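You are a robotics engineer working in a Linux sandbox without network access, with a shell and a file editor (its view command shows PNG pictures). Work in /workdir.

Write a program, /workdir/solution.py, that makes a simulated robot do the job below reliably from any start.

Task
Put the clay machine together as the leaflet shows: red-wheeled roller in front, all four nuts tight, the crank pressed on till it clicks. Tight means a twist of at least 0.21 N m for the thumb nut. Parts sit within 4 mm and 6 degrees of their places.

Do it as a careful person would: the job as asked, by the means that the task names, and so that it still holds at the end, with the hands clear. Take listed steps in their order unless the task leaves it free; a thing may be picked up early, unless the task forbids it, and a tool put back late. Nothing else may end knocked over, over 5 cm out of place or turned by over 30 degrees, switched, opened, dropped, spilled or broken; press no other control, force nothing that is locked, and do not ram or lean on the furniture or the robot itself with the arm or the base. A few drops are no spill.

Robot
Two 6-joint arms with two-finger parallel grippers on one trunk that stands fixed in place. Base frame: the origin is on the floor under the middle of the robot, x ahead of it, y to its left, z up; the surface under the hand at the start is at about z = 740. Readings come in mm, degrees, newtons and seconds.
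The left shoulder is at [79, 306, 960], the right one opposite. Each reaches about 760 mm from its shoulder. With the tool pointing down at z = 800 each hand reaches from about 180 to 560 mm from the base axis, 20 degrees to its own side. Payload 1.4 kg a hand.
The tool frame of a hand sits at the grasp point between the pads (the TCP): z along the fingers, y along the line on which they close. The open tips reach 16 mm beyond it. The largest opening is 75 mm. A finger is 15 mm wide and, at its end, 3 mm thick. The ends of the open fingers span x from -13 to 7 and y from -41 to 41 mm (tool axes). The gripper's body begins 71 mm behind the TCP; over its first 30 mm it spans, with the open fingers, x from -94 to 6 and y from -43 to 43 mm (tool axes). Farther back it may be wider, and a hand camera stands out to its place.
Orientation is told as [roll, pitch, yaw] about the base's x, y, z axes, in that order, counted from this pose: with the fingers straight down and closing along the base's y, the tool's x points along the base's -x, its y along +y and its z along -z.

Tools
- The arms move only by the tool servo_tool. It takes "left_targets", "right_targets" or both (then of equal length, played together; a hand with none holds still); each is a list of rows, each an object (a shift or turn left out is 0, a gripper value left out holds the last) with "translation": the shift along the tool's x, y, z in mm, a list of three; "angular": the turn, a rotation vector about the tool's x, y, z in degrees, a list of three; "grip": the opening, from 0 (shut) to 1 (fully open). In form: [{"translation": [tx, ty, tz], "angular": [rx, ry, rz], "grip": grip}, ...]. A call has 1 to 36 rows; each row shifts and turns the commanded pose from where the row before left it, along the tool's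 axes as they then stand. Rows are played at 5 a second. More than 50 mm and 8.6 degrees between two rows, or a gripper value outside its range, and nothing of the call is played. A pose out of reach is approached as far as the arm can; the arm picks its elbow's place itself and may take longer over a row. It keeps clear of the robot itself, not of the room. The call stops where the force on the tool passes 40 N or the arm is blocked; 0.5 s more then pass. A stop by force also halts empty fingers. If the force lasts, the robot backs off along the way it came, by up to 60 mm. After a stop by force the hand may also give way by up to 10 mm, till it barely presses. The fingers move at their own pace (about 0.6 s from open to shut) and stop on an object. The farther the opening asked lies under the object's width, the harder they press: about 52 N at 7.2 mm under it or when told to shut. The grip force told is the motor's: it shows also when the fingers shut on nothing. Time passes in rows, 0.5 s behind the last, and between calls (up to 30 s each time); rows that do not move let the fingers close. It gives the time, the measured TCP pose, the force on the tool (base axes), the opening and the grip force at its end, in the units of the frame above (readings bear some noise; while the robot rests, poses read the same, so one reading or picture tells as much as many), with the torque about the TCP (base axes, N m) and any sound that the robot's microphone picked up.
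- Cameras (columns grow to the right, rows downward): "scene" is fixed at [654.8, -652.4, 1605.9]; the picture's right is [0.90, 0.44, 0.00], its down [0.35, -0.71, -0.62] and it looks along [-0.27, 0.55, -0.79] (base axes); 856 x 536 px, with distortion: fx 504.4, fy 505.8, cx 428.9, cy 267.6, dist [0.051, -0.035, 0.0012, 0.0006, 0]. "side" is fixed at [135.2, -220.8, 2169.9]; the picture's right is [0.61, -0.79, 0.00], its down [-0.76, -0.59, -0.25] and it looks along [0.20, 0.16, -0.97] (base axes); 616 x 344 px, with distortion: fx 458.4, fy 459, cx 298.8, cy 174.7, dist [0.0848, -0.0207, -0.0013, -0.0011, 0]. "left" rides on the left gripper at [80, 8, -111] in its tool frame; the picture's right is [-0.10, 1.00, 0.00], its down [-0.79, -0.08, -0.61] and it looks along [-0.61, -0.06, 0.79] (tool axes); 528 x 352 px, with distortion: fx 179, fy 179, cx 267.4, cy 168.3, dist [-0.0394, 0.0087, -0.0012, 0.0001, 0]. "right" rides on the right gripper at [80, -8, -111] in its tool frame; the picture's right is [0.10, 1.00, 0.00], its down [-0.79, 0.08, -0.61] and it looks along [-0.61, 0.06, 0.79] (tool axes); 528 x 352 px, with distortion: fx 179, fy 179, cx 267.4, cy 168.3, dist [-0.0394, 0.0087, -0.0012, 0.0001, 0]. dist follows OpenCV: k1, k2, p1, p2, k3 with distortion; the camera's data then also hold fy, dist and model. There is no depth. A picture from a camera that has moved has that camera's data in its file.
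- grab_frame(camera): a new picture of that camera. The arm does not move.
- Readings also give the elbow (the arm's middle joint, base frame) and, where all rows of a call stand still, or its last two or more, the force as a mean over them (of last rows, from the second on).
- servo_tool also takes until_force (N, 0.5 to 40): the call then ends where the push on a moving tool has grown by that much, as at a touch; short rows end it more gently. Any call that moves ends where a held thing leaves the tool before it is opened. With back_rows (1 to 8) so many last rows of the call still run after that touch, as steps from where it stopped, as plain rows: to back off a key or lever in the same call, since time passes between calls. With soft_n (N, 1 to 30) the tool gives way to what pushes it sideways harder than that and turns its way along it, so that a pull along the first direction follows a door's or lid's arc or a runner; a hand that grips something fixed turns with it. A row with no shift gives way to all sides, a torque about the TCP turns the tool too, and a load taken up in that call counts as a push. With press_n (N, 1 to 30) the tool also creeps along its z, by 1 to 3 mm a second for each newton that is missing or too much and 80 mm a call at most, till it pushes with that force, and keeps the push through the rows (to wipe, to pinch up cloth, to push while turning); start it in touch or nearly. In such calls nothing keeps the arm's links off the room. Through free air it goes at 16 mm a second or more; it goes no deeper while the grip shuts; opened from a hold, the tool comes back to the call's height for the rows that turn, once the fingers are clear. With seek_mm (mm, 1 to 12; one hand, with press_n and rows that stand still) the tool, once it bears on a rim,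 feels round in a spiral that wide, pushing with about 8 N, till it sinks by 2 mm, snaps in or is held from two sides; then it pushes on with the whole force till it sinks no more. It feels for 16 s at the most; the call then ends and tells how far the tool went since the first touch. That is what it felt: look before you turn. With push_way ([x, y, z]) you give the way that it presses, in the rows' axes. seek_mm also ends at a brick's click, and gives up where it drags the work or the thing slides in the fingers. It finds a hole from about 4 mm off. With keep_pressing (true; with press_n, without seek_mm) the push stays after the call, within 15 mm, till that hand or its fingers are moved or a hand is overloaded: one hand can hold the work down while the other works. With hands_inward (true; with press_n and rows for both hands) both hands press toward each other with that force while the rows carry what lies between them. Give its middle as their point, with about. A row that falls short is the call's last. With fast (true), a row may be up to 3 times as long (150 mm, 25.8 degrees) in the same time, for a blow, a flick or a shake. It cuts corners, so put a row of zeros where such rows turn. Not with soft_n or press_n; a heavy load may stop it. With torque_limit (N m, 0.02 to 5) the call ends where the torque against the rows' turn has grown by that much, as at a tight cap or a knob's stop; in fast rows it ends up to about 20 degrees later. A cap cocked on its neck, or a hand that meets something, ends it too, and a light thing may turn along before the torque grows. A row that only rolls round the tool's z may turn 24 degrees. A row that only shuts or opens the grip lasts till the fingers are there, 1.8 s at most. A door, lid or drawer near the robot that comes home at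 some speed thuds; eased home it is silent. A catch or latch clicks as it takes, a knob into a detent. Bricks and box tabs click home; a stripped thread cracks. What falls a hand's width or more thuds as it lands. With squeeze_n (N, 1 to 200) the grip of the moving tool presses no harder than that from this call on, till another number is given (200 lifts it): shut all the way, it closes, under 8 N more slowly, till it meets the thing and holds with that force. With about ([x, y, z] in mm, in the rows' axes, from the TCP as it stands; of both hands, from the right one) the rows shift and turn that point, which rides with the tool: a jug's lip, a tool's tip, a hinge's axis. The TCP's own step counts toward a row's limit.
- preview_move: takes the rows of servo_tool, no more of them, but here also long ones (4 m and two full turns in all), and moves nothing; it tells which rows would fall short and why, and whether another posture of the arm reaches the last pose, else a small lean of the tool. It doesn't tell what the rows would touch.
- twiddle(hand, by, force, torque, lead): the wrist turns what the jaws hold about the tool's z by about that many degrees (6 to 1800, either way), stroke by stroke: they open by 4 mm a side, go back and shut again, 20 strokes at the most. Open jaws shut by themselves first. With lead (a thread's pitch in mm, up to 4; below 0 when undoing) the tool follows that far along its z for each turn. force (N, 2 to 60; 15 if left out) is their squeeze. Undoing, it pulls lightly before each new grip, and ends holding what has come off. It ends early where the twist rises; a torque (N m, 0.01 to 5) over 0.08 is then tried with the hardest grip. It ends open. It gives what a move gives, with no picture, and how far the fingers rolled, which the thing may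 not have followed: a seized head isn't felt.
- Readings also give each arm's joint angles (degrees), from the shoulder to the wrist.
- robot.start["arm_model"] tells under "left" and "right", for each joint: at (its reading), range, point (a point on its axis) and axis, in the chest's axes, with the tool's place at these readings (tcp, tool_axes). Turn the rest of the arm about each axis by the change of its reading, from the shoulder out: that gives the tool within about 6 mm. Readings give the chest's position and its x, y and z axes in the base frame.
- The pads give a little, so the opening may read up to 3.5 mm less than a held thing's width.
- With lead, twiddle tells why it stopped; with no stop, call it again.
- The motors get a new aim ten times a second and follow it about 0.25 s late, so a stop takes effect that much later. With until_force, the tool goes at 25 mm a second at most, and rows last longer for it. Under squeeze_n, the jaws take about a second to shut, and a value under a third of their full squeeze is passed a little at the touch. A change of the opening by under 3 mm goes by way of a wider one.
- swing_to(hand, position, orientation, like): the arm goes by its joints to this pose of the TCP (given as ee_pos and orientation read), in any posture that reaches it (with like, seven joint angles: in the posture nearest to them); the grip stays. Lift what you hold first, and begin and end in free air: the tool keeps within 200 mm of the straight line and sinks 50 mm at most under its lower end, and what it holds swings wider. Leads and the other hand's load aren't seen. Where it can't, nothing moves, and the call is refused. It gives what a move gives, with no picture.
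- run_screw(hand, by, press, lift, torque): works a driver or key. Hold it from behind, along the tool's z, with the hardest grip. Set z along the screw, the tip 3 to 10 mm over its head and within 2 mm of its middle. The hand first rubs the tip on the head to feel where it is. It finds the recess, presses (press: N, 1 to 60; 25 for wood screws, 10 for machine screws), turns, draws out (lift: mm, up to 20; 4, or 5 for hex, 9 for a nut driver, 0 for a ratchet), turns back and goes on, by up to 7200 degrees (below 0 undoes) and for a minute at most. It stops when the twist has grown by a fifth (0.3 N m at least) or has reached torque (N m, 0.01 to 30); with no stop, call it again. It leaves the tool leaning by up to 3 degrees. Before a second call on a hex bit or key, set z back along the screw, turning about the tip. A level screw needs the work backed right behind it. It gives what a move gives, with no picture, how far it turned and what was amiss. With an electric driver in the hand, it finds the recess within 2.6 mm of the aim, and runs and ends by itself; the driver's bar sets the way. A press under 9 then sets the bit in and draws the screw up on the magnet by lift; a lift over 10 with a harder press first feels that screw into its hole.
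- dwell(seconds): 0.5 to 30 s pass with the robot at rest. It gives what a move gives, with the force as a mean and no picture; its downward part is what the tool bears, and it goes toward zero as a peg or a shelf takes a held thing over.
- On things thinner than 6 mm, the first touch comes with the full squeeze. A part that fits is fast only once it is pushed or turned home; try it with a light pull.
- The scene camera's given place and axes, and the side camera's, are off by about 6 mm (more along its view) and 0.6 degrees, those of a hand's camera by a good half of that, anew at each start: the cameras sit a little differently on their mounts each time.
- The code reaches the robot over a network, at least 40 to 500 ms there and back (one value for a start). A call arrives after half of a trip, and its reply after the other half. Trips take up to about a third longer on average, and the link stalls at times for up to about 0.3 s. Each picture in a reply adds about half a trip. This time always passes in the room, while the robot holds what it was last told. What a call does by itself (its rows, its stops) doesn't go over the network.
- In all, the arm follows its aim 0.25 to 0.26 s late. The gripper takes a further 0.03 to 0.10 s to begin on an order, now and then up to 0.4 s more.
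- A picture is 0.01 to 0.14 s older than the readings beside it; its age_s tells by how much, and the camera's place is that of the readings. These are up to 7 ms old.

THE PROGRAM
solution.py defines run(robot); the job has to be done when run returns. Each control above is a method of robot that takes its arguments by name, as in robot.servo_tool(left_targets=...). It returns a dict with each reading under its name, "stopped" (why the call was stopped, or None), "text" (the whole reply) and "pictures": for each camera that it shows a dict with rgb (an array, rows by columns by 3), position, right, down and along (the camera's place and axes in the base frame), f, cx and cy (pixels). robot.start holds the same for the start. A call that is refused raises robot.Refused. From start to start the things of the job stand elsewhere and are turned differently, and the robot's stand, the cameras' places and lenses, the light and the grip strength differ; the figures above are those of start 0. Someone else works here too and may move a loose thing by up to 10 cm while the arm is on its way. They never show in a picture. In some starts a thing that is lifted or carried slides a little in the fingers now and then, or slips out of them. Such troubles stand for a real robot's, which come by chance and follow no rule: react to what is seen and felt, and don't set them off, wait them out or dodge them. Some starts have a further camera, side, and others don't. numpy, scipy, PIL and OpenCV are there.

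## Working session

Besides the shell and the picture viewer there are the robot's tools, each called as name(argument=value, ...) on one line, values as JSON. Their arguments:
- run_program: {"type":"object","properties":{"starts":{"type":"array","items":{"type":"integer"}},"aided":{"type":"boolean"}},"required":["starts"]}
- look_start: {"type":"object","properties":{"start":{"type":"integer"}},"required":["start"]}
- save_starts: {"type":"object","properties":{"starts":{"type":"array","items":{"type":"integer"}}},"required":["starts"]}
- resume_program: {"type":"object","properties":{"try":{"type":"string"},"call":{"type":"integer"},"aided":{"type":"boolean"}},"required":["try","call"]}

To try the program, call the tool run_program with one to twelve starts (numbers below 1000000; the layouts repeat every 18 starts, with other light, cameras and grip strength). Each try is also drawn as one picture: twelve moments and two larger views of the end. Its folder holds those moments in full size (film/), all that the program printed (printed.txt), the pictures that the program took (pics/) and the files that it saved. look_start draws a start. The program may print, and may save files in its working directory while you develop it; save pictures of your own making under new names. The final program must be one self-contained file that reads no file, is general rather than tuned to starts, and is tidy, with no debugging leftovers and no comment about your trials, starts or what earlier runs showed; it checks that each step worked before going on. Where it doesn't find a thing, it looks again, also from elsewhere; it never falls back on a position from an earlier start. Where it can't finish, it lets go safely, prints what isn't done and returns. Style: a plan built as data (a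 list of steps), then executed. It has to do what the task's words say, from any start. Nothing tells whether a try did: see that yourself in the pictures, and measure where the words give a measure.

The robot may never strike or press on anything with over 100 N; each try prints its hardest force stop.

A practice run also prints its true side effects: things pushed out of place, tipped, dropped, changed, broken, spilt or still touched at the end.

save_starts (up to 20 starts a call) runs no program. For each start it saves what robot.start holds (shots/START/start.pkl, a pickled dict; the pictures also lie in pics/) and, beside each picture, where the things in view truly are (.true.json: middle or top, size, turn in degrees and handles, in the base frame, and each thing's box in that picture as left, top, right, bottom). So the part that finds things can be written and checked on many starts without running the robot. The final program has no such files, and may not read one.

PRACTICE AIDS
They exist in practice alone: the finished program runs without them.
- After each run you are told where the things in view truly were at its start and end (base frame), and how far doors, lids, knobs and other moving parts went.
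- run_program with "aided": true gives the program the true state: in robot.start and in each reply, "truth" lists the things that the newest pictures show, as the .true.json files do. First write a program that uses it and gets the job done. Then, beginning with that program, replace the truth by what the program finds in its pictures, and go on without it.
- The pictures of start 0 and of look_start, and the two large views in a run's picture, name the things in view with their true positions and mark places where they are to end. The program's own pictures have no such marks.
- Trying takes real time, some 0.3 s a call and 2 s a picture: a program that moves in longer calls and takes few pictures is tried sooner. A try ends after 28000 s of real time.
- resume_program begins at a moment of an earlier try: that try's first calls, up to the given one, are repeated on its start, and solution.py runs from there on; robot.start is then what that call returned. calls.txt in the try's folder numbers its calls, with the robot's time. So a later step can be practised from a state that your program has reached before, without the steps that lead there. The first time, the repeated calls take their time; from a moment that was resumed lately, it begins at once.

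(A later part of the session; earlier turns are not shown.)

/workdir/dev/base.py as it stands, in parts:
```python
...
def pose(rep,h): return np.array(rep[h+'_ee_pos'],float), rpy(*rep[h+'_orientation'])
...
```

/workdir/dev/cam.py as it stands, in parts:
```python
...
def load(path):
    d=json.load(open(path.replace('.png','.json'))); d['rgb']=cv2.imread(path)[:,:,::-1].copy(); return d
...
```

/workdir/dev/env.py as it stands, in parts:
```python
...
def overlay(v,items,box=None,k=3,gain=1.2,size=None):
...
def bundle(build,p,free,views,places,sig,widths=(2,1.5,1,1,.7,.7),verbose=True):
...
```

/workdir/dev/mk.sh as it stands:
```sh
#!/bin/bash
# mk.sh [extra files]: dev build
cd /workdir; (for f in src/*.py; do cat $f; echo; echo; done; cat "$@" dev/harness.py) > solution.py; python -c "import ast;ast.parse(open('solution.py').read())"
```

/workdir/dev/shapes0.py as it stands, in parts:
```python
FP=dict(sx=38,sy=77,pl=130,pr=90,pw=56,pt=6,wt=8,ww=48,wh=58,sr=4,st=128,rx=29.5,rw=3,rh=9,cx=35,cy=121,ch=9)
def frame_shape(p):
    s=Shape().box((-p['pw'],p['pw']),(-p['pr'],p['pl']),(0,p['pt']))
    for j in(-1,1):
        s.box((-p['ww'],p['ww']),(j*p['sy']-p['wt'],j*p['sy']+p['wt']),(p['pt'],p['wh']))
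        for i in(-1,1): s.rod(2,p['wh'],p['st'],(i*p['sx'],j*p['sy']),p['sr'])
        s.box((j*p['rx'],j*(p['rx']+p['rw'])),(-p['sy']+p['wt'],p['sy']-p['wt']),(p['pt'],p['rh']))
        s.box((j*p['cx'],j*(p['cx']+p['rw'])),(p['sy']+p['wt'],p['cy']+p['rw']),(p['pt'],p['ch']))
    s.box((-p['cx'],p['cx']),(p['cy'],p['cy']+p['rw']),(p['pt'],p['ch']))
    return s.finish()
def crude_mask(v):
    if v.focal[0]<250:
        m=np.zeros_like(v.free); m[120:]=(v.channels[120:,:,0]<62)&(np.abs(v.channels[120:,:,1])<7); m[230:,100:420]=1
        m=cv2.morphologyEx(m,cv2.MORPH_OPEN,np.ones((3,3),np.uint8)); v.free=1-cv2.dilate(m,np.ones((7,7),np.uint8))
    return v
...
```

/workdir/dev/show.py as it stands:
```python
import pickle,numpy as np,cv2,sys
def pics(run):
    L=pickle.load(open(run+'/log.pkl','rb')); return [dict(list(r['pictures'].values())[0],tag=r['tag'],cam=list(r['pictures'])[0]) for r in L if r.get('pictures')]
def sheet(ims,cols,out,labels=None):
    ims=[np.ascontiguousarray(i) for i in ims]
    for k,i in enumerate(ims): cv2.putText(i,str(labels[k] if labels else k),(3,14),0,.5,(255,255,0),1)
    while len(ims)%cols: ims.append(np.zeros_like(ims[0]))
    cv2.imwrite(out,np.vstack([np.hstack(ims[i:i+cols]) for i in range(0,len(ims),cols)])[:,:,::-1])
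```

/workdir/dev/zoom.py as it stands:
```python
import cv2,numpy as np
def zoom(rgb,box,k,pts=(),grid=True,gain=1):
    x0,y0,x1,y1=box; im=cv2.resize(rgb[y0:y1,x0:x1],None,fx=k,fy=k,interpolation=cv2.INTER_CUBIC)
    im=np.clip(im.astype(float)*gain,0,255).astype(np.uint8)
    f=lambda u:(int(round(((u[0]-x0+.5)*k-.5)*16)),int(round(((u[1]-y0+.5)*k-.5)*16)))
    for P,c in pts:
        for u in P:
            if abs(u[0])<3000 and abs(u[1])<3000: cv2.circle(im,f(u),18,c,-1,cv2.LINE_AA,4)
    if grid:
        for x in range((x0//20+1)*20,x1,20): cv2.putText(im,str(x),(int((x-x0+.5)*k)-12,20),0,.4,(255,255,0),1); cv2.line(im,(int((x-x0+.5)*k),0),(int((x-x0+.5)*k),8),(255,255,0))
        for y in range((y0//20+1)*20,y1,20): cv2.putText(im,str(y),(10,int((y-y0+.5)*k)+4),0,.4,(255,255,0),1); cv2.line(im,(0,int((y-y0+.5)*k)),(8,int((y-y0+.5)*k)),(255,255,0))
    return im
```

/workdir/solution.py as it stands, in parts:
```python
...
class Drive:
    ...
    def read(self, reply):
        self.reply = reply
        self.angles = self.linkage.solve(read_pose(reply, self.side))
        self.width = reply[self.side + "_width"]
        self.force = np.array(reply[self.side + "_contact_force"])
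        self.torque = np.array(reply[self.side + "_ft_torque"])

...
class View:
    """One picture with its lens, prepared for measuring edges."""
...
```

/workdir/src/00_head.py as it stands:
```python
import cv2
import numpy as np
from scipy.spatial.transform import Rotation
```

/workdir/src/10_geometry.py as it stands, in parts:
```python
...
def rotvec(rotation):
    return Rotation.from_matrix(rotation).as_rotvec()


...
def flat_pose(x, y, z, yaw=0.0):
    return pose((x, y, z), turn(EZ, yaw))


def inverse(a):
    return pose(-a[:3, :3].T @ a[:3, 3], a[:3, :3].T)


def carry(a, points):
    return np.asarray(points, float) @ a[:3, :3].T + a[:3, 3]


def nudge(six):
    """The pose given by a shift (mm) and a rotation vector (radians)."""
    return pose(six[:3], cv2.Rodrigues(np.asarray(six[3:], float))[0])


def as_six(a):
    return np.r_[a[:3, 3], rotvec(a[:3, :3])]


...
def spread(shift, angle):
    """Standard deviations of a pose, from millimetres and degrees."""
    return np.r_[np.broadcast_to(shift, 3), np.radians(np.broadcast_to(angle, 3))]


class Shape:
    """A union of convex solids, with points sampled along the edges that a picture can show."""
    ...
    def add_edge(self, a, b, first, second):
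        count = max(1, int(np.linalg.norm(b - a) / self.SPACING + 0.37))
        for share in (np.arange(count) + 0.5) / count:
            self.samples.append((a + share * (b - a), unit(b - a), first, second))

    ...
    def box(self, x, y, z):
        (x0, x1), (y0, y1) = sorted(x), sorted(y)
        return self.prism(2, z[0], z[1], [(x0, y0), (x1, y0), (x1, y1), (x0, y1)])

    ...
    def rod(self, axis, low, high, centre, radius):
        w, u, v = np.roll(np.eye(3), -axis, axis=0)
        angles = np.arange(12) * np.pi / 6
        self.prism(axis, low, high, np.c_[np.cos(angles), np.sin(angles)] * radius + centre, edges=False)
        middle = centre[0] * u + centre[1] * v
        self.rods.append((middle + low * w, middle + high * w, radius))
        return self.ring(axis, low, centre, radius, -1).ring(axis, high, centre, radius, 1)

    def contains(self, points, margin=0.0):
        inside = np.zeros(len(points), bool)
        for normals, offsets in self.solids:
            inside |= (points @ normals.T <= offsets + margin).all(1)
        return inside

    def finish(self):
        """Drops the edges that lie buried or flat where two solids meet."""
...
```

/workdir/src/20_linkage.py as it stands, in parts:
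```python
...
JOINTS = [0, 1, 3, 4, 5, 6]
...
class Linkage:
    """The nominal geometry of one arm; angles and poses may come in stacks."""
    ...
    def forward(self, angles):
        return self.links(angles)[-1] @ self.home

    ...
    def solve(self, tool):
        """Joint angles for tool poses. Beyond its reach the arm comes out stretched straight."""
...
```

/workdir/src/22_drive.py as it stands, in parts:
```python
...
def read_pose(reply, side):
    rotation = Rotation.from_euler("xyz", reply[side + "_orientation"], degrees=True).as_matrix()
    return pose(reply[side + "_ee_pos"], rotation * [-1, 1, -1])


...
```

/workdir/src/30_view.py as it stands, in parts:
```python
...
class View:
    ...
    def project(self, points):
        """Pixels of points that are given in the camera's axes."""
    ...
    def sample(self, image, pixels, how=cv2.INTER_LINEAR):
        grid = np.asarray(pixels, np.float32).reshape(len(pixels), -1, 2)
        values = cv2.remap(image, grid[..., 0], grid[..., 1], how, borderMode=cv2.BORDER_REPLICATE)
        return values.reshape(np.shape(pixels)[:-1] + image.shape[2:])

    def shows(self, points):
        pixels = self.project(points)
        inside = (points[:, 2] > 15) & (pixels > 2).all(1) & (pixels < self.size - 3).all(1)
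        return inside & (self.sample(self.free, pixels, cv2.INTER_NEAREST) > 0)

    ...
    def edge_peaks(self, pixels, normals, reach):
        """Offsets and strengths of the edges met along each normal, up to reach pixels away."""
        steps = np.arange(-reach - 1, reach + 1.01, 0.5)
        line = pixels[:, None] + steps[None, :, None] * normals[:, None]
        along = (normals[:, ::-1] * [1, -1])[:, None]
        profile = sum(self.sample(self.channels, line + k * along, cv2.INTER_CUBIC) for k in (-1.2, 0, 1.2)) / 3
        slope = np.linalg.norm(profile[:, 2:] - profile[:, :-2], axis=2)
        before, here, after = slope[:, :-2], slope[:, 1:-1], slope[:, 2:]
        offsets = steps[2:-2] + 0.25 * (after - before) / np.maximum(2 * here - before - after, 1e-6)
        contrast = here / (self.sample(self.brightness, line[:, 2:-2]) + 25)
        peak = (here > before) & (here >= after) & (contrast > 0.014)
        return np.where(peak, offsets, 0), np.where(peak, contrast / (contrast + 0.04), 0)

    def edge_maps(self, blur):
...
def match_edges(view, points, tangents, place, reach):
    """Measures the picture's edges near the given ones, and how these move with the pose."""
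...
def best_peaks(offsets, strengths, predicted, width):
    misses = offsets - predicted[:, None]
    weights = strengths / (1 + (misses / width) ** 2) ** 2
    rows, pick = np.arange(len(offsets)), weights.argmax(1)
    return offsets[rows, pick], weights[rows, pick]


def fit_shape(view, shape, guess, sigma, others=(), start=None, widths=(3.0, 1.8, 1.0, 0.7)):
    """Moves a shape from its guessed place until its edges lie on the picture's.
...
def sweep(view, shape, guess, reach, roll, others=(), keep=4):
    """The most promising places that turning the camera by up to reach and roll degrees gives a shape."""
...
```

View /workdir/v/a.png

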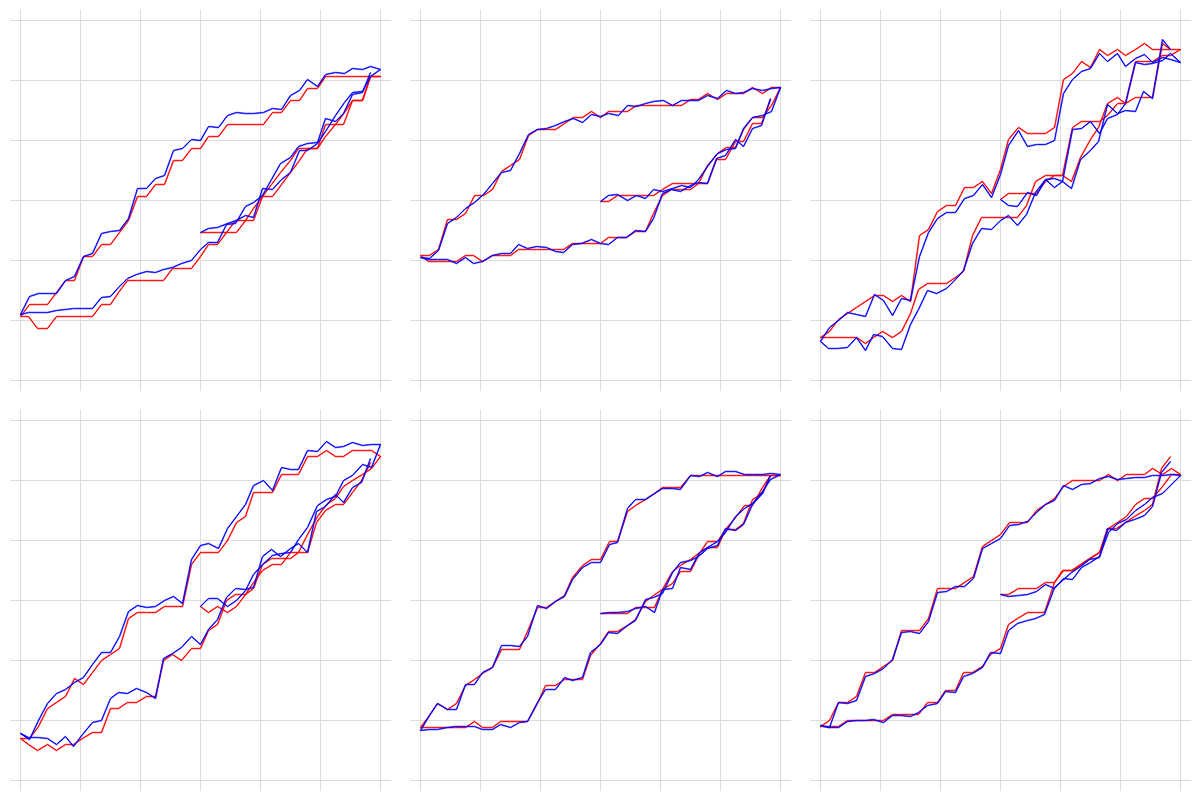

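```bash
cd /workdir
python - <<'E'
import re
s=open('/workdir/src/10_geometry.py').read()
s=s.replace('''    def contains(self''','''    def hull(self, corners):
        planes = np.unique(ConvexHull(corners).equations.round(5), axis=0)
        self.solids.append((planes[:, :3], -planes[:, 3]))
        return self

    def line(self, corners):
        for a, b in zip(corners, corners[1:]):
            self.add_edge(a, b, np.zeros(3), np.zeros(3))
        return self

    def contains(self''')
open('/workdir/src/10_geometry.py','w').write(s)
s=open('/workdir/src/00_head.py').read()
s=s.replace('from scipy.spatial.transform','from scipy.spatial import ConvexHull\nfrom scipy.spatial.transform')
open('/workdir/src/00_head.py','w').write(s)
E
cat > dev/t.py <<'E'
exec(open('/workdir/dev/env.py').read()); exec(open('dev/shapes0.py').read())
FP.update(pr=91,pt=8,wt=8.7,ww=48.5,wh=60,st=129,rx=28.5,rw=4,rh=11,cx=34.5,cy=122,ch=12); k=75/77
p={a:b*k for a,b in FP.items()}; V=[];T=[]
for run in('runs/007_start16','runs/007_start34'):
    L=pickle.load(open(run+'/log.pkl','rb'))
    for i,h,t,C,sc,n in pickle.load(open(run+'/fits.pkl','rb')):
        if sc>.56: V.append(crude_mask(View(L[i]['pictures'][h]))); t=t.copy(); t[:3,3]*=k; T.append(t)
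V=V[::2];T=T[::2];print(len(V))
p,T=bundle(frame_shape,p,[a for a in p if a!='sy'],V,T,spread(20,5),verbose=False); print({a:round(float(b),2) for a,b in p.items()})
d=[t[2,3] for t in T]; o=np.argsort(d)[:6]
sheet([overlay(V[i],[(frame_shape(p),T[i])],size=(210,140),k=3) for i in o[:4]],2,'v/a.png')
E
python dev/t.py
```

```text
53
{'sx': 36.95, 'sy': 75.0, 'pl': 126.82, 'pr': 88.8, 'pw': 54.75, 'pt': 7.13, 'wt': 8.48, 'ww': 47.32, 'wh': 57.99, 'sr': 3.83, 'st': 125.1, 'rx': 27.68, 'rw': 3.54, 'rh': 8.78, 'cx': 33.4, 'cy': 120.37, 'ch': 7.76}
```

View /workdir/v/a.png

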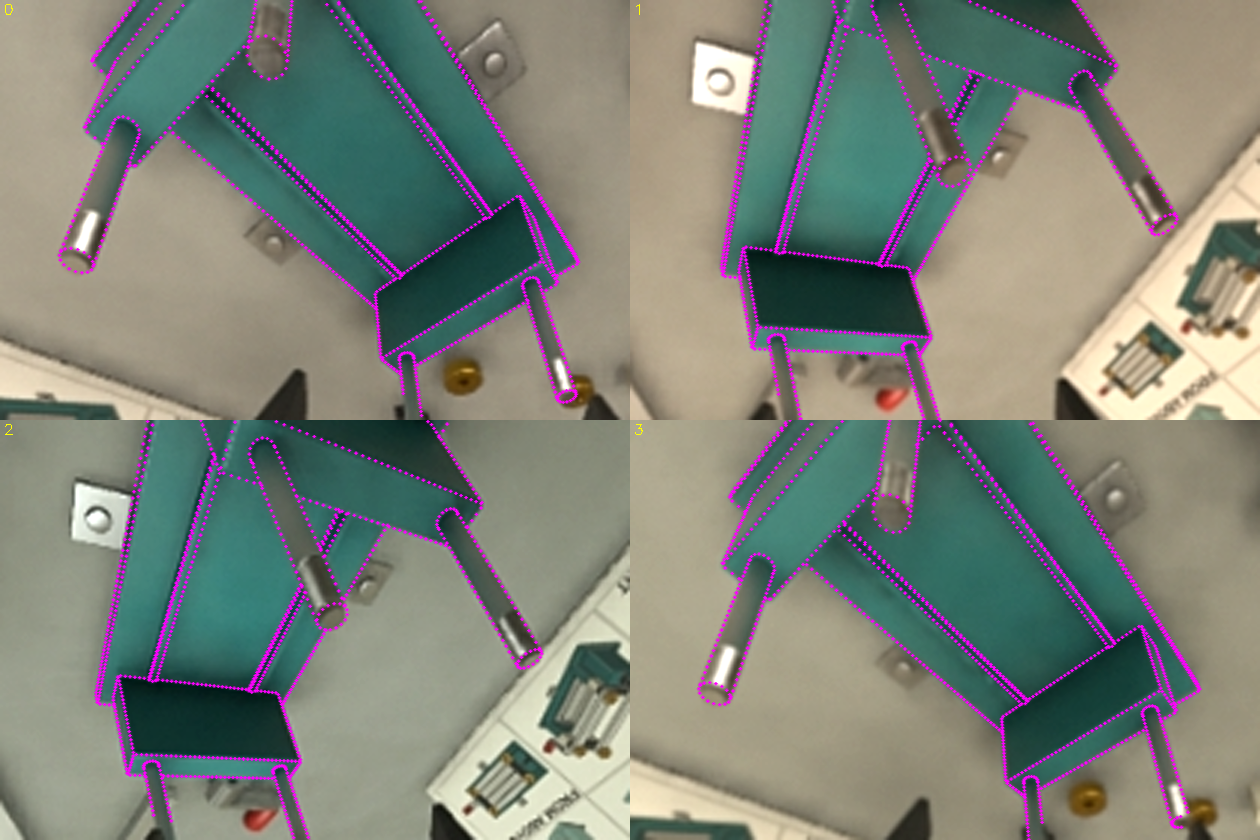

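```bash
cd /workdir && cat > dev/g1.py <<'E'
exec(open('/workdir/dev/env.py').read())
ZS=[16,13.5,10,6,-1,-9.5,-14,-22,-31,-42,-52,-60]
p={}
for z,xf,t in zip(ZS,[3,-4,-8,-12,-19,-25,-27.5,-33,-38,-45,-50,-55],[1.5,1.7,2,2.3,3.5,4.9,5.5,9.8,12.8,17,20.5,24.5]): p['f%g'%z]=xf;p['t%g'%z]=t
p['near']=8;p['tipx']=6
def fingers(p,w):
    s=Shape()
    for j in(-1,1):
        xn=lambda z:p['tipx'] if z==16 else p['near']
        s.line(np.array([(xn(z),j*(w/2+p['t%g'%z]),z) for z in ZS],float))
        s.line(np.array([(p['f%g'%z],j*w/2,z) for z in ZS[:8]],float))
    return s.finish()
Shape.SPACING=1.3
M={'right':pose((80.35,-7.7,-111),Rotation.from_matrix(np.array([[0.0965,0.9953,0.001],[-0.7866,0.077,-0.6127],[-0.610,0.0585,0.790]]).T).as_matrix()),'left':pose((81,7,-110.65),Rotation.from_matrix(np.array([[-0.0987,0.9951,0],[-0.787,-0.078,-0.612],[-0.609,-0.061,0.791]]).T).as_matrix())}
G=[]
for run in('runs/007_start16','runs/007_start34'):
    L=pickle.load(open(run+'/log.pkl','rb'))
    for h in('right','left'):
        G.append([[(View(r['pictures'][h]),L[i-1][h+'_width']) for i,r in enumerate(L) if r['tag']=='finger' and h in r['pictures'] and L[i-1][h+'_width']>10],h,inverse(M[h])])
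free=[k for k in p if not(k[0]=='f' and k[1:] not in['%g'%z for z in ZS[:8]])]; n=len(free); p0=dict(p)
for g in G:
    v,w=g[0][0]; S=fingers(p,w); g[2]=max((fit_shape(v,S,g[2],spread(3,.5),start=s) for s in sweep(v,S,g[2],3,0)),key=lambda f:f.score).place
for wd in(2,1.5,1,1,.7,.7):
    N=n+6*len(G); H=np.diag(np.r_[np.ones(n)*.3,np.tile(1/spread(2.5,.4)**2,len(G))]); b=-H@np.r_[[p[k]-p0[k] for k in free],np.concatenate([as_six(M[g[1]]@g[2]) for g in G])]; sc=[]
    for i,(vs,h,T) in enumerate(G):
        for v,w in vs:
            S=fingers(p,w); J,o,st=match_edges(v,S.points,S.tangents,T,np.ceil(2*wd+1)); f,wt=best_peaks(o,st,np.zeros(len(o)),wd)
            A=np.c_[np.stack([((fingers({**p,k:p[k]+1e-7},w).points-S.points)*J[:,:3]).sum(1)*1e7 for k in free],1),J]; ix=np.r_[np.arange(n),n+6*i+np.arange(6)]
            H[np.ix_(ix,ix)]+=(A.T*wt)@A; b[ix]+=A.T@(wt*f); sc.append(wt.mean())
    x=np.linalg.solve(H,b)
    for k,d in zip(free,x): p[k]+=d
    for i,g in enumerate(G): g[2]=g[2]@nudge(x[n+6*i:n+6*i+6])
print({k:round(float(v),1) for k,v in p.items()},np.array(sc))
for vs,h,T in G:
    print(h,as_six(M[h]@T)*[1,1,1,57,57,57])
    for v,w in vs: f=fit_shape(v,fingers(p,w),inverse(M[h]),spread(2.5,.4),start=T); print('    ',w,as_six(M[h]@f.place)*[1,1,1,57,57,57],round(f.score,2),np.sqrt(np.diag(f.covariance))*[1,1,1,57,57,57])
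sheet([overlay(v,[(fingers(p,w),g[2])],box=(140,130,400,245),gain=1.8) for g in G[1:3] for v,w in g[0][::2]],2,'v/a.png')
E
python dev/g1.py
```

```text
{'f16': 4.5, 't16': 1.4, 'f13.5': -5.4, 't13.5': 2.4, 'f10': -9.1, 't10': 3.2, 'f6': -12.7, 't6': 3.9, 'f-1': -18.5, 't-1': 5.1, 'f-9.5': -23.6, 't-9.5': 6.6, 'f-14': -26.4, 't-14': 7.8, 'f-22': -31.5, 't-22': 11.2, 'f-31': -38.0, 't-31': 15.0, 'f-42': -45.0, 't-42': 19.6, 'f-52': -50.0, 't-52': 23.6, 'f-60': -55.0, 't-60': 25.1, 'near': 6.5, 'tipx': 5.4} [0.8  0.81 0.78 0.73 0.72 0.62 0.79 0.69 0.68 0.76 0.77 0.72]
right [ 3.53  1.73 -4.09  0.59 -0.14  0.14]
     75.1 [ 3.44  1.65 -3.78  0.42 -0.11 -0.08] 0.85 [0.16 0.16 0.38 0.2  0.2  0.32]
     50.2 [ 3.44  1.71 -3.82  0.5  -0.11 -0.03] 0.85 [0.22 0.12 0.52 0.16 0.21 0.32]
     25.4 [ 3.3   1.73 -3.7   0.53 -0.05 -0.06] 0.84 [0.4  0.1  0.83 0.13 0.24 0.31]
left [ 4.14 -4.63 -4.06  0.2  -0.21  0.37]
     74.8 [ 4.13 -4.78 -4.02  0.06 -0.18  0.09] 0.79 [0.17 0.17 0.39 0.2  0.2  0.32]
     50.0 [ 4.12 -4.69 -4.04  0.12 -0.16  0.16] 0.78 [0.24 0.13 0.54 0.16 0.22 0.33]
     24.8 [ 4.69 -4.51 -4.81  0.12 -0.15  0.18] 0.76 [0.43 0.11 0.88 0.14 0.24 0.32]
right [-4.45 -2.44  4.42  0.33 -0.2   0.2 ]
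     74.8 [-4.34 -2.51  4.18  0.25 -0.24  0.06] 0.84 [0.18 0.16 0.42 0.2  0.23 0.32]
     50.5 [-4.85 -2.41  4.92  0.27 -0.12  0.14] 0.83 [0.26 0.13 0.58 0.16 0.24 0.32]
     25.0 [-2.81 -2.53  1.45  0.21 -0.21  0.02] 0.8 [0.47 0.1  0.94 0.15 0.26 0.31]
left [-2.25  0.64  1.3   0.26  0.05 -0.1 ]
     75.1 [-2.25  0.61  1.29  0.24  0.03 -0.15] 0.81 [0.18 0.17 0.42 0.19 0.22 0.32]
     50.3 [-2.32  0.68  1.23  0.24  0.03 -0.09] 0.83 [0.25 0.13 0.54 0.16 0.23 0.32]
     25.1 [-1.43  0.73 -0.13  0.27  0.04 -0.07] 0.8 [0.45 0.1  0.89 0.14 0.25 0.31]
```

View /workdir/v/a.png

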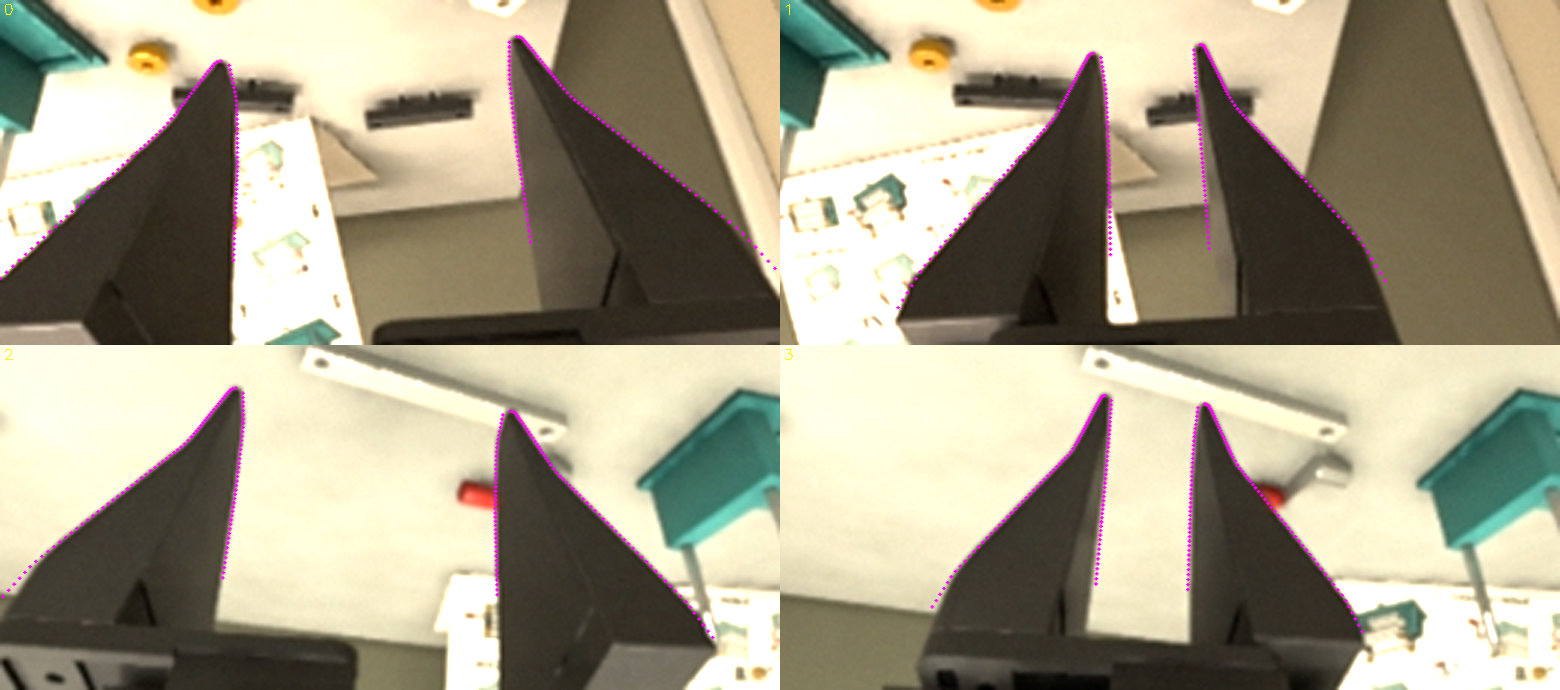

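```bash
cd /workdir && cat > src/25_shapes.py <<'E'
# ---------------------------------------------------------------- the gripper and the machine's parts
# Machine axes: x away from the robot, y to its left, z up, from the table midway between the studs.

TABLE = 740.0
STUD_X, STUD_Y, STUD_TOP, WALL_TOP, PLATE_TOP = 37.0, 75.0, 125.0, 58.0, 7.0

# Cross-sections of a finger in tool axes: z, far x, near x, thickness.
FINGER = np.array([(16, 4.5, 5.4, 1.4), (13.5, -5.4, 6.5, 2.4), (10, -9.1, 6.5, 3.2), (6, -12.7, 6.5, 3.9),
                   (-1, -18.5, 6.5, 5.1), (-9.5, -23.6, 6.5, 6.6), (-14, -26.4, 6.5, 7.8), (-22, -31.5, 6.5, 11.2),
                   (-31, -38, 6.5, 15), (-42, -45, 6.5, 19.6), (-52, -50, 6.5, 23.6), (-70, -60, 6.5, 26)])


def finger_outline(width):
    """The edges of both fingers that the hand's camera sees against the background."""
    z, far, near, thickness = FINGER.T
    shape = Shape()
    for side in (-1, 1):
        shape.line(np.c_[near, side * (width / 2 + thickness), z][:11])
        shape.line(np.c_[far, np.full(len(z), side * width / 2), z][:8])
    return shape.finish()


def finger_sections(width, side):
    return np.array([[(far, side * width / 2, z), (near, side * width / 2, z),
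                      (near, side * (width / 2 + thickness), z), (far, side * (width / 2 + thickness), z)]
                     for z, far, near, thickness in FINGER])


def frame_shape():
    shape = Shape().box((-54.8, 54.8), (-88.8, 126.8), (0, PLATE_TOP))
    for side in (-1, 1):
        shape.box((-47.3, 47.3), (side * STUD_Y - 8.5, side * STUD_Y + 8.5), (PLATE_TOP, WALL_TOP))
        shape.box((side * 27.9, side * 31.2), (8.5 - STUD_Y, STUD_Y - 8.5), (PLATE_TOP, 9))
        shape.box((side * 33.4, side * 36.9), (STUD_Y + 8.5, 123.9), (PLATE_TOP, 8.5))
        for row in (-1, 1):
            shape.rod(2, WALL_TOP, STUD_TOP, (row * STUD_X, side * STUD_Y), 3.85)
    return shape.box((-33.4, 33.4), (120.4, 123.9), (PLATE_TOP, 8.5)).finish()
E
cat > src/32_calibration.py <<'E'
# ---------------------------------------------------------------- where the hand truly is

class Calibration:
    """Learns, from sightings of the machine's frame, how one arm differs from its readings.

    The unknowns are the place of the arm's base, each joint's offset, scale and play, and the tool's seat.
    """

    BASE, OFFSET, SCALE, PLAY, SEAT = (slice(6 * i, 6 * i + 6) for i in range(5))
    USUAL = np.r_[np.zeros(12), [0.008, 0.01, 0.005, 0, 0, 0], [-0.18, -0.08, 0, 0, -0.08, -0.12], np.zeros(6)]
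    SPREAD = np.r_[spread([10, 10, 6], [0.3, 0.3, 0.1]), [2.5, 2, 2, 3.5, 3.5, 3.5], [0.008] * 6,
                   [0.1, 0.06, 0.03, 0.05, 0.1, 0.1], spread(0.8, 0.3)]

    def __init__(self, linkage):
        self.linkage = linkage
        self.pivot = pose(linkage.points[0])
        self.values = self.USUAL.copy()
        self.covariance = np.diag(self.SPREAD ** 2)
        self.sightings = []

    def ends(self, values):
        return self.pivot @ nudge(values[self.BASE]) @ inverse(self.pivot), nudge(values[self.SEAT])

    def true_angles(self, angles, slack, values):
        return (angles + values[self.OFFSET] + values[self.SCALE] * (angles - self.linkage.zero)
                + values[self.PLAY] * slack)

    def tool(self, angles, slack=0, values=None):
        """The tool's true pose for read joint angles; slack tells on which side each joint's play lies."""
        values = self.values if values is None else values
        base, seat = self.ends(values)
        return base @ self.linkage.forward(self.true_angles(angles, slack, values)) @ seat

    def angles(self, tool, slack=0):
        """The joint readings at which the tool truly has the given pose."""
        values, zero = self.values, self.linkage.zero
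        base, seat = self.ends(values)
        true = self.linkage.solve(inverse(base) @ tool @ inverse(seat))
        return zero + (true - zero - values[self.OFFSET] - values[self.PLAY] * slack) / (1 + values[self.SCALE])

    def slopes(self, angles, slack, held):
        """Where things at the poses held (tool axes) lie, and how that changes with each unknown."""
        places = self.tool(angles, slack) @ held
        backs = np.linalg.inv(places)
        changes = [as_six(backs @ self.tool(angles, slack, self.values + step) @ held) / step.sum()
                   for step in np.diag(self.SPREAD * 1e-3)]
        return places, np.stack(changes, -1)

    def doubt(self, angles, slack, held):
        """The covariance, in its own axes, of the place of a thing that is seen from the tool."""
        slope = self.slopes(angles, slack, held)[1]
        return slope @ self.covariance @ slope.T + self.jitter(slope)

    def jitter(self, slopes):
        loose = 0.07 * slopes[..., self.OFFSET]
        return loose @ np.swapaxes(loose, -1, -2) + np.diag(spread(0.3, 0.06) ** 2)

    def learn(self, angles, slack, held, covariance, place):
        """Takes in that a thing at a known place was seen at the pose held, in the tool's axes."""
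        self.sightings.append((angles, slack, held, 3 * covariance, inverse(place)))
        angles, slack, held, covariances, backs = map(np.array, zip(*self.sightings))
        trust = np.ones(len(angles))
        for round_ in range(5):
            places, slopes = self.slopes(angles, slack, held)
            misses = as_six(backs @ places)
            weights = np.linalg.inv(covariances + self.jitter(slopes))
            if round_ > 1:
                trust = 1 / (1 + np.einsum("ni,nij,nj->n", misses, weights, misses) / 15)
            weighted = trust[:, None, None] * np.swapaxes(slopes, 1, 2) @ weights
            self.covariance = np.linalg.inv((weighted @ slopes).sum(0) + np.diag(self.SPREAD ** -2))
            pull = np.einsum("nij,nj->i", weighted, misses) + (self.values - self.USUAL) / self.SPREAD ** 2
            self.values = self.values - self.covariance @ pull
E
python - <<'E'
s=open('/workdir/src/10_geometry.py').read()
s=s.replace("return np.r_[a[:3, 3], rotvec(a[:3, :3])]","return np.concatenate([a[..., :3, 3], rotvec(a[..., :3, :3])], -1)")
open('/workdir/src/10_geometry.py','w').write(s)
s=open('/workdir/src/30_view.py').read()
s=s.replace('''    def shows(self''','''    def mask_gripper(self, tool, width):
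        """Leaves out what the gripper covers; tool is its pose in the camera's axes."""
        covered = np.zeros_like(self.free)
        body = [(6, y, z) for y in (-width / 2 - 27, width / 2 + 27) for z in (-65, -120)]
        pieces = [np.vstack(pair) for side in (-1, 1) for sections in [finger_sections(width, side)]
                  for pair in zip(sections, sections[1:])]
        for corners in [*pieces, body, [(6, y, z) for y in (-46, 46) for z in (-69, -190)]]:
            pixels = self.project(carry(tool, corners)).astype(np.float32)
            cv2.fillConvexPoly(covered, np.rint(cv2.convexHull(pixels)).astype(int), 1)
        self.free = 1 - cv2.dilate(covered, cv2.getStructuringElement(cv2.MORPH_ELLIPSE, (5, 5)))
        self.maps = {}

    def shows(self''')
s=s.replace('''& (contrast > 0.014)
''','''& (contrast > 0.014)
        peak &= self.sample(self.free, line[:, 2:-2], cv2.INTER_NEAREST) > 0
''')
open('/workdir/src/30_view.py','w').write(s)
s=open('/workdir/dev/env.py').read()
s=s.replace("def frame_shape(p)","def frame_shape0(p)"); open('/workdir/dev/env.py','w').write(s)
E
grep -n "def frame_shape" dev/*.py; sed -i 's/def frame_shape(p)/def frame_shape0(p)/' dev/shapes0.py
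cat > dev/g2.py <<'E'
exec(open('/workdir/dev/env.py').read())
st=pickle.load(open('shots/16/start.pkl','rb')); S=frame_shape(); F=flat_pose(511,-16,740); OUT={}
def track(L,h):
    sl=np.zeros(6); prev=None
    for r in L:
        if h+'_ee_pos' in r:
            q=np.array(r[h+'_joint angles'])[JOINTS]; w=r[h+'_width']; R=r
            if prev is not None: sl=np.clip(sl+(q-prev)/.2,-1,1)
            prev=q
        elif h in r['pictures']: yield r,R,sl.copy(),w
if __name__=='__main__':
 for run in('007_start16','007_start34'):
  L=pickle.load(open(f'runs/{run}/log.pkl','rb'))
  for h in('right','left'):
    A=Linkage(st,h); C=Calibration(A); K=None; rows=[]; obs=list(track(L,h)); cal=[o for o in obs if o[0]['tag']=='cal']; rng=np.random.default_rng(0)
    for r,R,sl,w in obs[:1]+[cal[i] for i in rng.permutation(len(cal))]:
        v=View(r['pictures'][h]); q=A.solve(read_pose(R,h))
        if K is None:
            g=inverse(v.camera)@read_pose(R,h); O=finger_outline(w); K=max((fit_shape(v,O,g,spread(3,.4),start=s) for s in sweep(v,O,g,3.5,0)),key=lambda f:f.score).place; continue
        v.mask_gripper(K,w); t=time.time(); held=inverse(C.tool(q,sl))@F; D=C.doubt(q,sl,held); g=K@held; ang=np.degrees(np.sqrt(np.diag(D)[:3].max())/np.linalg.norm(g[:3,3]))
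        starts=sweep(v,S,g,min(3*ang,12),min(3*ang,9)) if ang>.6 else [g]
        f=max((fit_shape(v,S,g,4*D+np.diag(spread(2,.5)**2),start=s) for s in starts),key=lambda f:f.score); t1=time.time()-t
        e=as_six(inverse(g)@f.place); rows.append(np.r_[ang,f.score,f.count,e*[1,1,1,57,57,57],np.sqrt(e@np.linalg.solve(D+3*f.covariance,e)),t1,0])
        if f.score>.45: t=time.time(); C.learn(q,sl,inverse(K)@f.place,f.covariance,F); rows[-1][-1]=time.time()-t
    rows=np.array(rows); print(run,h); print(rows[:7]); print('rest',np.sqrt((rows[7:]**2).mean(0)),abs(rows[7:,3:9]).max(0),rows[:,1].min()); print(C.values.reshape(5,6)); OUT[run,h]=(C.values,K)
 pickle.dump(OUT,open('dev/cal.pkl','wb')); cv2.imwrite('v/a.png',(v.rgb*(.5+.5*v.free[...,None])+60*(1-v.free[...,None])).astype(np.uint8)[...,::-1])
E
python dev/g2.py
```

```text
dev/shapes0.py:2:def frame_shape(p):
007_start16 right
[[   6.26    0.6  1450.      1.76   49.86   13.64    8.29   -3.63   -5.71    2.83    0.83    0.06]
 [   0.79    0.68  952.      1.2    -1.17    4.78    1.14   -1.13   -0.19    2.16    0.55    0.06]
 [   0.58    0.13 1460.      0.86    2.22   -9.35   -0.99    1.14   -0.48    4.88    0.11    0.  ]
 [   0.35    0.65 1294.     -1.34   -1.61    0.33   -0.35   -0.04   -0.09    1.91    0.13    0.09]
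 [   0.25    0.63 1226.      0.35   -0.22    1.09   -0.15   -0.18    0.17    1.67    0.12    0.09]
 [   0.26    0.64 1025.     -1.      0.59   -0.78   -0.09    0.18    0.01    0.92    0.12    0.09]
 [   0.27    0.22 1412.      5.3    -0.88    1.     -0.89   -1.14    0.43    5.16    0.13    0.  ]]
rest [   0.21    0.64 1259.1     0.88    0.75    0.73    0.12    0.18    0.07    1.44    0.13    0.1 ] [2.63 1.42 1.75 0.22 0.55 0.24] 0.13447062134272303
[[ 26.4   -8.57 -10.03   0.    -0.     0.  ]
 [  0.73  -0.4   -0.39   6.67  -0.07  -6.12]
 [  0.     0.01  -0.    -0.    -0.     0.  ]
 [ -0.2   -0.11   0.01   0.02  -0.1   -0.06]
 [ -0.14   0.36   0.3   -0.     0.    -0.  ]]
007_start16 left
[[   6.06    0.61 1453.     -1.62   14.76   -7.63    0.88    1.49    3.09    0.91    0.74    0.08]
 [   0.64    0.64 1045.     -4.13   -1.57   -0.14    0.07    0.81    0.07    1.64    0.56    0.06]
 [   0.49    0.6  1420.      3.12    1.99    2.8     0.22   -0.63   -0.09    1.6     0.09    0.07]
 [   0.5     0.6  1279.     -0.5     0.16   -1.85    0.17    0.33   -0.09    1.12    0.09    0.06]
 [   0.24    0.62 1447.     -0.47    1.51   -0.21    0.33   -0.      0.05    1.78    0.11    0.08]
 [   0.24    0.62 1421.     -0.63    0.33    0.46   -0.06    0.23   -0.02    1.35    0.1     0.07]
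 [   0.22    0.6  1434.     -0.58   -0.03    0.13    0.13    0.02   -0.18    1.11    0.11    0.1 ]]
rest [   0.2     0.63 1331.84    0.73    0.98    0.6     0.13    0.13    0.13    1.49    0.12    0.1 ] [1.25 2.48 1.39 0.25 0.28 0.29] 0.58842111134513
[[-11.81  -7.43  -2.62   0.    -0.01   0.  ]
 [ -1.35   0.07  -0.54  -2.12  -2.44  -4.16]
 [  0.01   0.01   0.    -0.    -0.     0.  ]
 [ -0.17  -0.06  -0.01  -0.    -0.08  -0.05]
 [ -0.24  -0.1   -0.22  -0.01   0.     0.  ]]
007_start34 right
[[   6.1     0.56 1456.      2.83   50.26   12.12    8.29   -3.47   -5.43    2.72    0.88    0.09]
 [   0.76    0.67 1082.     -0.44   -0.67    2.69    0.67   -0.94   -0.19    1.73    0.53    0.06]
 [   0.54    0.14 1489.      0.54    1.06  -13.     -0.08    0.92   -1.99    7.33    0.14    0.  ]
 [   0.34    0.61 1304.     -0.94   -0.58    1.57   -0.26    0.09   -0.02    1.98    0.13    0.08]
 [   0.25    0.58 1234.      0.19   -0.68    1.     -0.11    0.12    0.15    1.71    0.1     0.09]
 [   0.25    0.61 1123.     -0.9    -0.14   -1.47   -0.06    0.14   -0.1     1.15    0.1     0.08]
 [   0.27    0.19 1430.     -4.66    0.25    1.43    0.15    0.41    1.24    4.48    0.13    0.  ]]
rest [   0.2     0.59 1272.49    0.71    0.87    0.76    0.15    0.16    0.1     1.5     0.12    0.09] [2.02 1.83 1.54 0.25 0.49 0.23] 0.14337441722344457
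[[25.56 -8.86 -8.59  0.   -0.    0.  ]
 [ 0.69 -0.3  -0.41  6.66 -0.1  -5.94]
 [ 0.    0.01 -0.   -0.   -0.01  0.  ]
 [-0.21 -0.11  0.01  0.01 -0.11 -0.07]
 [ 0.38  0.27 -0.18  0.   -0.   -0.  ]]
007_start34 left
[[   5.96    0.64 1452.     -2.41   14.79   -7.24    0.75    1.75    3.51    1.06    0.91    0.08]
 [   0.63    0.67 1070.     -3.66   -1.01    0.11    0.22    0.58    0.09    1.53    0.61    0.09]
 [   0.49    0.63 1417.      2.85    0.92    2.56    0.22   -0.57   -0.18    1.59    0.13    0.09]
 [   0.48    0.62 1335.     -1.28    0.52   -2.06    0.2     0.4    -0.13    1.21    0.13    0.09]
 [   0.24    0.65 1460.      0.24    1.74   -0.16    0.34    0.05    0.1     1.79    0.14    0.09]
 [   0.23    0.68 1336.     -0.05    0.46    0.27   -0.06    0.19    0.01    1.06    0.13    0.09]
 [   0.22    0.63 1341.     -0.64   -0.14    0.31    0.06    0.     -0.19    1.03    0.13    0.09]]
rest [   0.2     0.66 1343.25    0.74    0.87    0.67    0.11    0.09    0.16    1.46    0.13    0.11] [1.82 2.63 1.65 0.25 0.14 0.36] 0.6189059336772479
[[-11.11  -7.03  -3.31   0.    -0.     0.  ]
 [ -1.19   0.02  -0.54  -1.99  -2.43  -4.45]
 [  0.     0.01   0.    -0.    -0.     0.  ]
 [ -0.17  -0.06  -0.01  -0.01  -0.08  -0.06]
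 [ -0.54  -0.21  -0.02  -0.    -0.     0.  ]]
```

View /workdir/v/a.png

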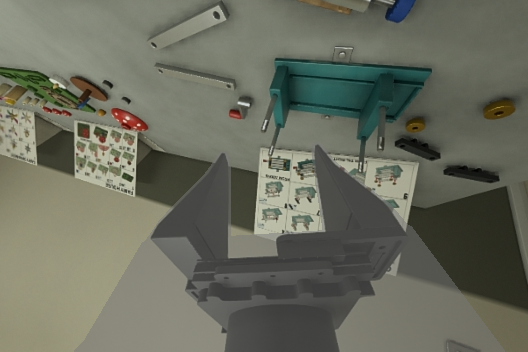

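```bash
cd /workdir && python dev/f6.py 2>&1 | grep -A1 "off+play+scale" | cut -c1-260; cat > dev/t.py <<'E'
__name__='x'; exec(open('/workdir/dev/g2.py').read())
cal=pickle.load(open('dev/cal.pkl','rb')); ims=[]
L=pickle.load(open(f'runs/007_start16/log.pkl','rb')); h='right'; A=Linkage(st,h); C=Calibration(A); C.values,K=cal['007_start16',h]
for r,R,sl,w in track(L,h):
    if r['tag']!='cal': continue
    v=View(r['pictures'][h]); q=A.solve(read_pose(R,h)); v.mask_gripper(K,w); g=K@inverse(C.tool(q,sl))@F; f=fit_shape(v,S,g,spread(3,1))
    if f.score<.5: print(q,R[h+'_joint angles'],f.score,r['pictures'][h]['age_s'],A.solve(pose(*R['cmd'][h]))-q); ims.append(overlay(v,[(S,g)],box=(100,0,430,240),k=2))
sheet(ims,2,'v/a.png')
E
python dev/t.py
```

```text
16 right off+play+scale  med [0.64 0.51 0.49 0.18 0.08 0.08] max [20.79 21.7  23.44]
    F [-8.85  6.08  1.61 -0.    0.    0.29] off [-1.78 -0.19 -0.32  6.4  -0.15 -5.92] grav [0. 0. 0. 0. 0. 0.] play [-0.22 -0.14 -0.01  0.   -0.09 -0.11] scale% [ 0.75  1.29  0.84  0.11 -0.44  0.04] cam [-1.84 -0.07  1.55 -0.03  0.24  0.25]
--
16 left off+play+scale  med [0.54 0.53 0.62 0.12 0.14 0.15] max [1.89 1.07 1.11]
    F [ 1.66  0.66 -2.01 -0.    0.    0.6 ] off [ 0.64 -0.45 -0.65 -1.77 -2.14 -4.34] grav [ 0.  0.  0.  0. -0. -0.] play [-0.23 -0.04  0.02 -0.01 -0.11 -0.09] scale% [ 1.39  1.33  0.66 -0.62 -0.41  0.16] cam [ 3.65 -0.37  1.71  0.14  0.36  0.08]
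--
34 right off+play+scale  med [0.69 0.32 0.66 0.13 0.14 0.08] max [36.03 24.46 39.59]
    F [-8.65  5.95  1.35 -0.    0.    0.38] off [-1.8  -0.46 -0.51  6.65  0.01 -5.61] grav [ 0.  0.  0.  0. -0.  0.] play [-0.24 -0.14 -0.02  0.01 -0.12 -0.19] scale% [ 1.2   1.4   0.67 -0.41 -0.84  0.14] cam [ 2.81 -2.1  -8.95 -0.05  0.22 -0.09]
--
34 left off+play+scale  med [0.74 0.4  0.77 0.07 0.11 0.11] max [1.28 0.92 1.48]
    F [ 1.8   0.64 -2.7  -0.    0.    0.61] off [ 0.66 -0.36 -0.55 -1.97 -2.18 -4.58] grav [ 0.  0.  0.  0. -0. -0.] play [-0.22 -0.05  0.02  0.   -0.13 -0.11] scale% [ 1.3   1.13  0.61 -0.59 -0.47  0.13] cam [-2.46 -2.28 -5.1  -0.06  0.22  0.38]
[36.55 57.76 25.08 72.69 91.23 70.01] [36.5, 57.5, 0.0, 25.7, 72.3, 91.2, 70.0] 0.13206948842150953 0.02 [ 0.5  -0.06  2.68  4.86 -0.81  0.99]
[ 51.55  25.    90.81  55.24 122.64  72.21] [51.5, 25.0, 0.0, 90.8, 55.3, 122.6, 72.3] 0.21713591898874138 0.043 [ 0.56 -1.86  1.53 -0.78  1.17 -0.12]
```

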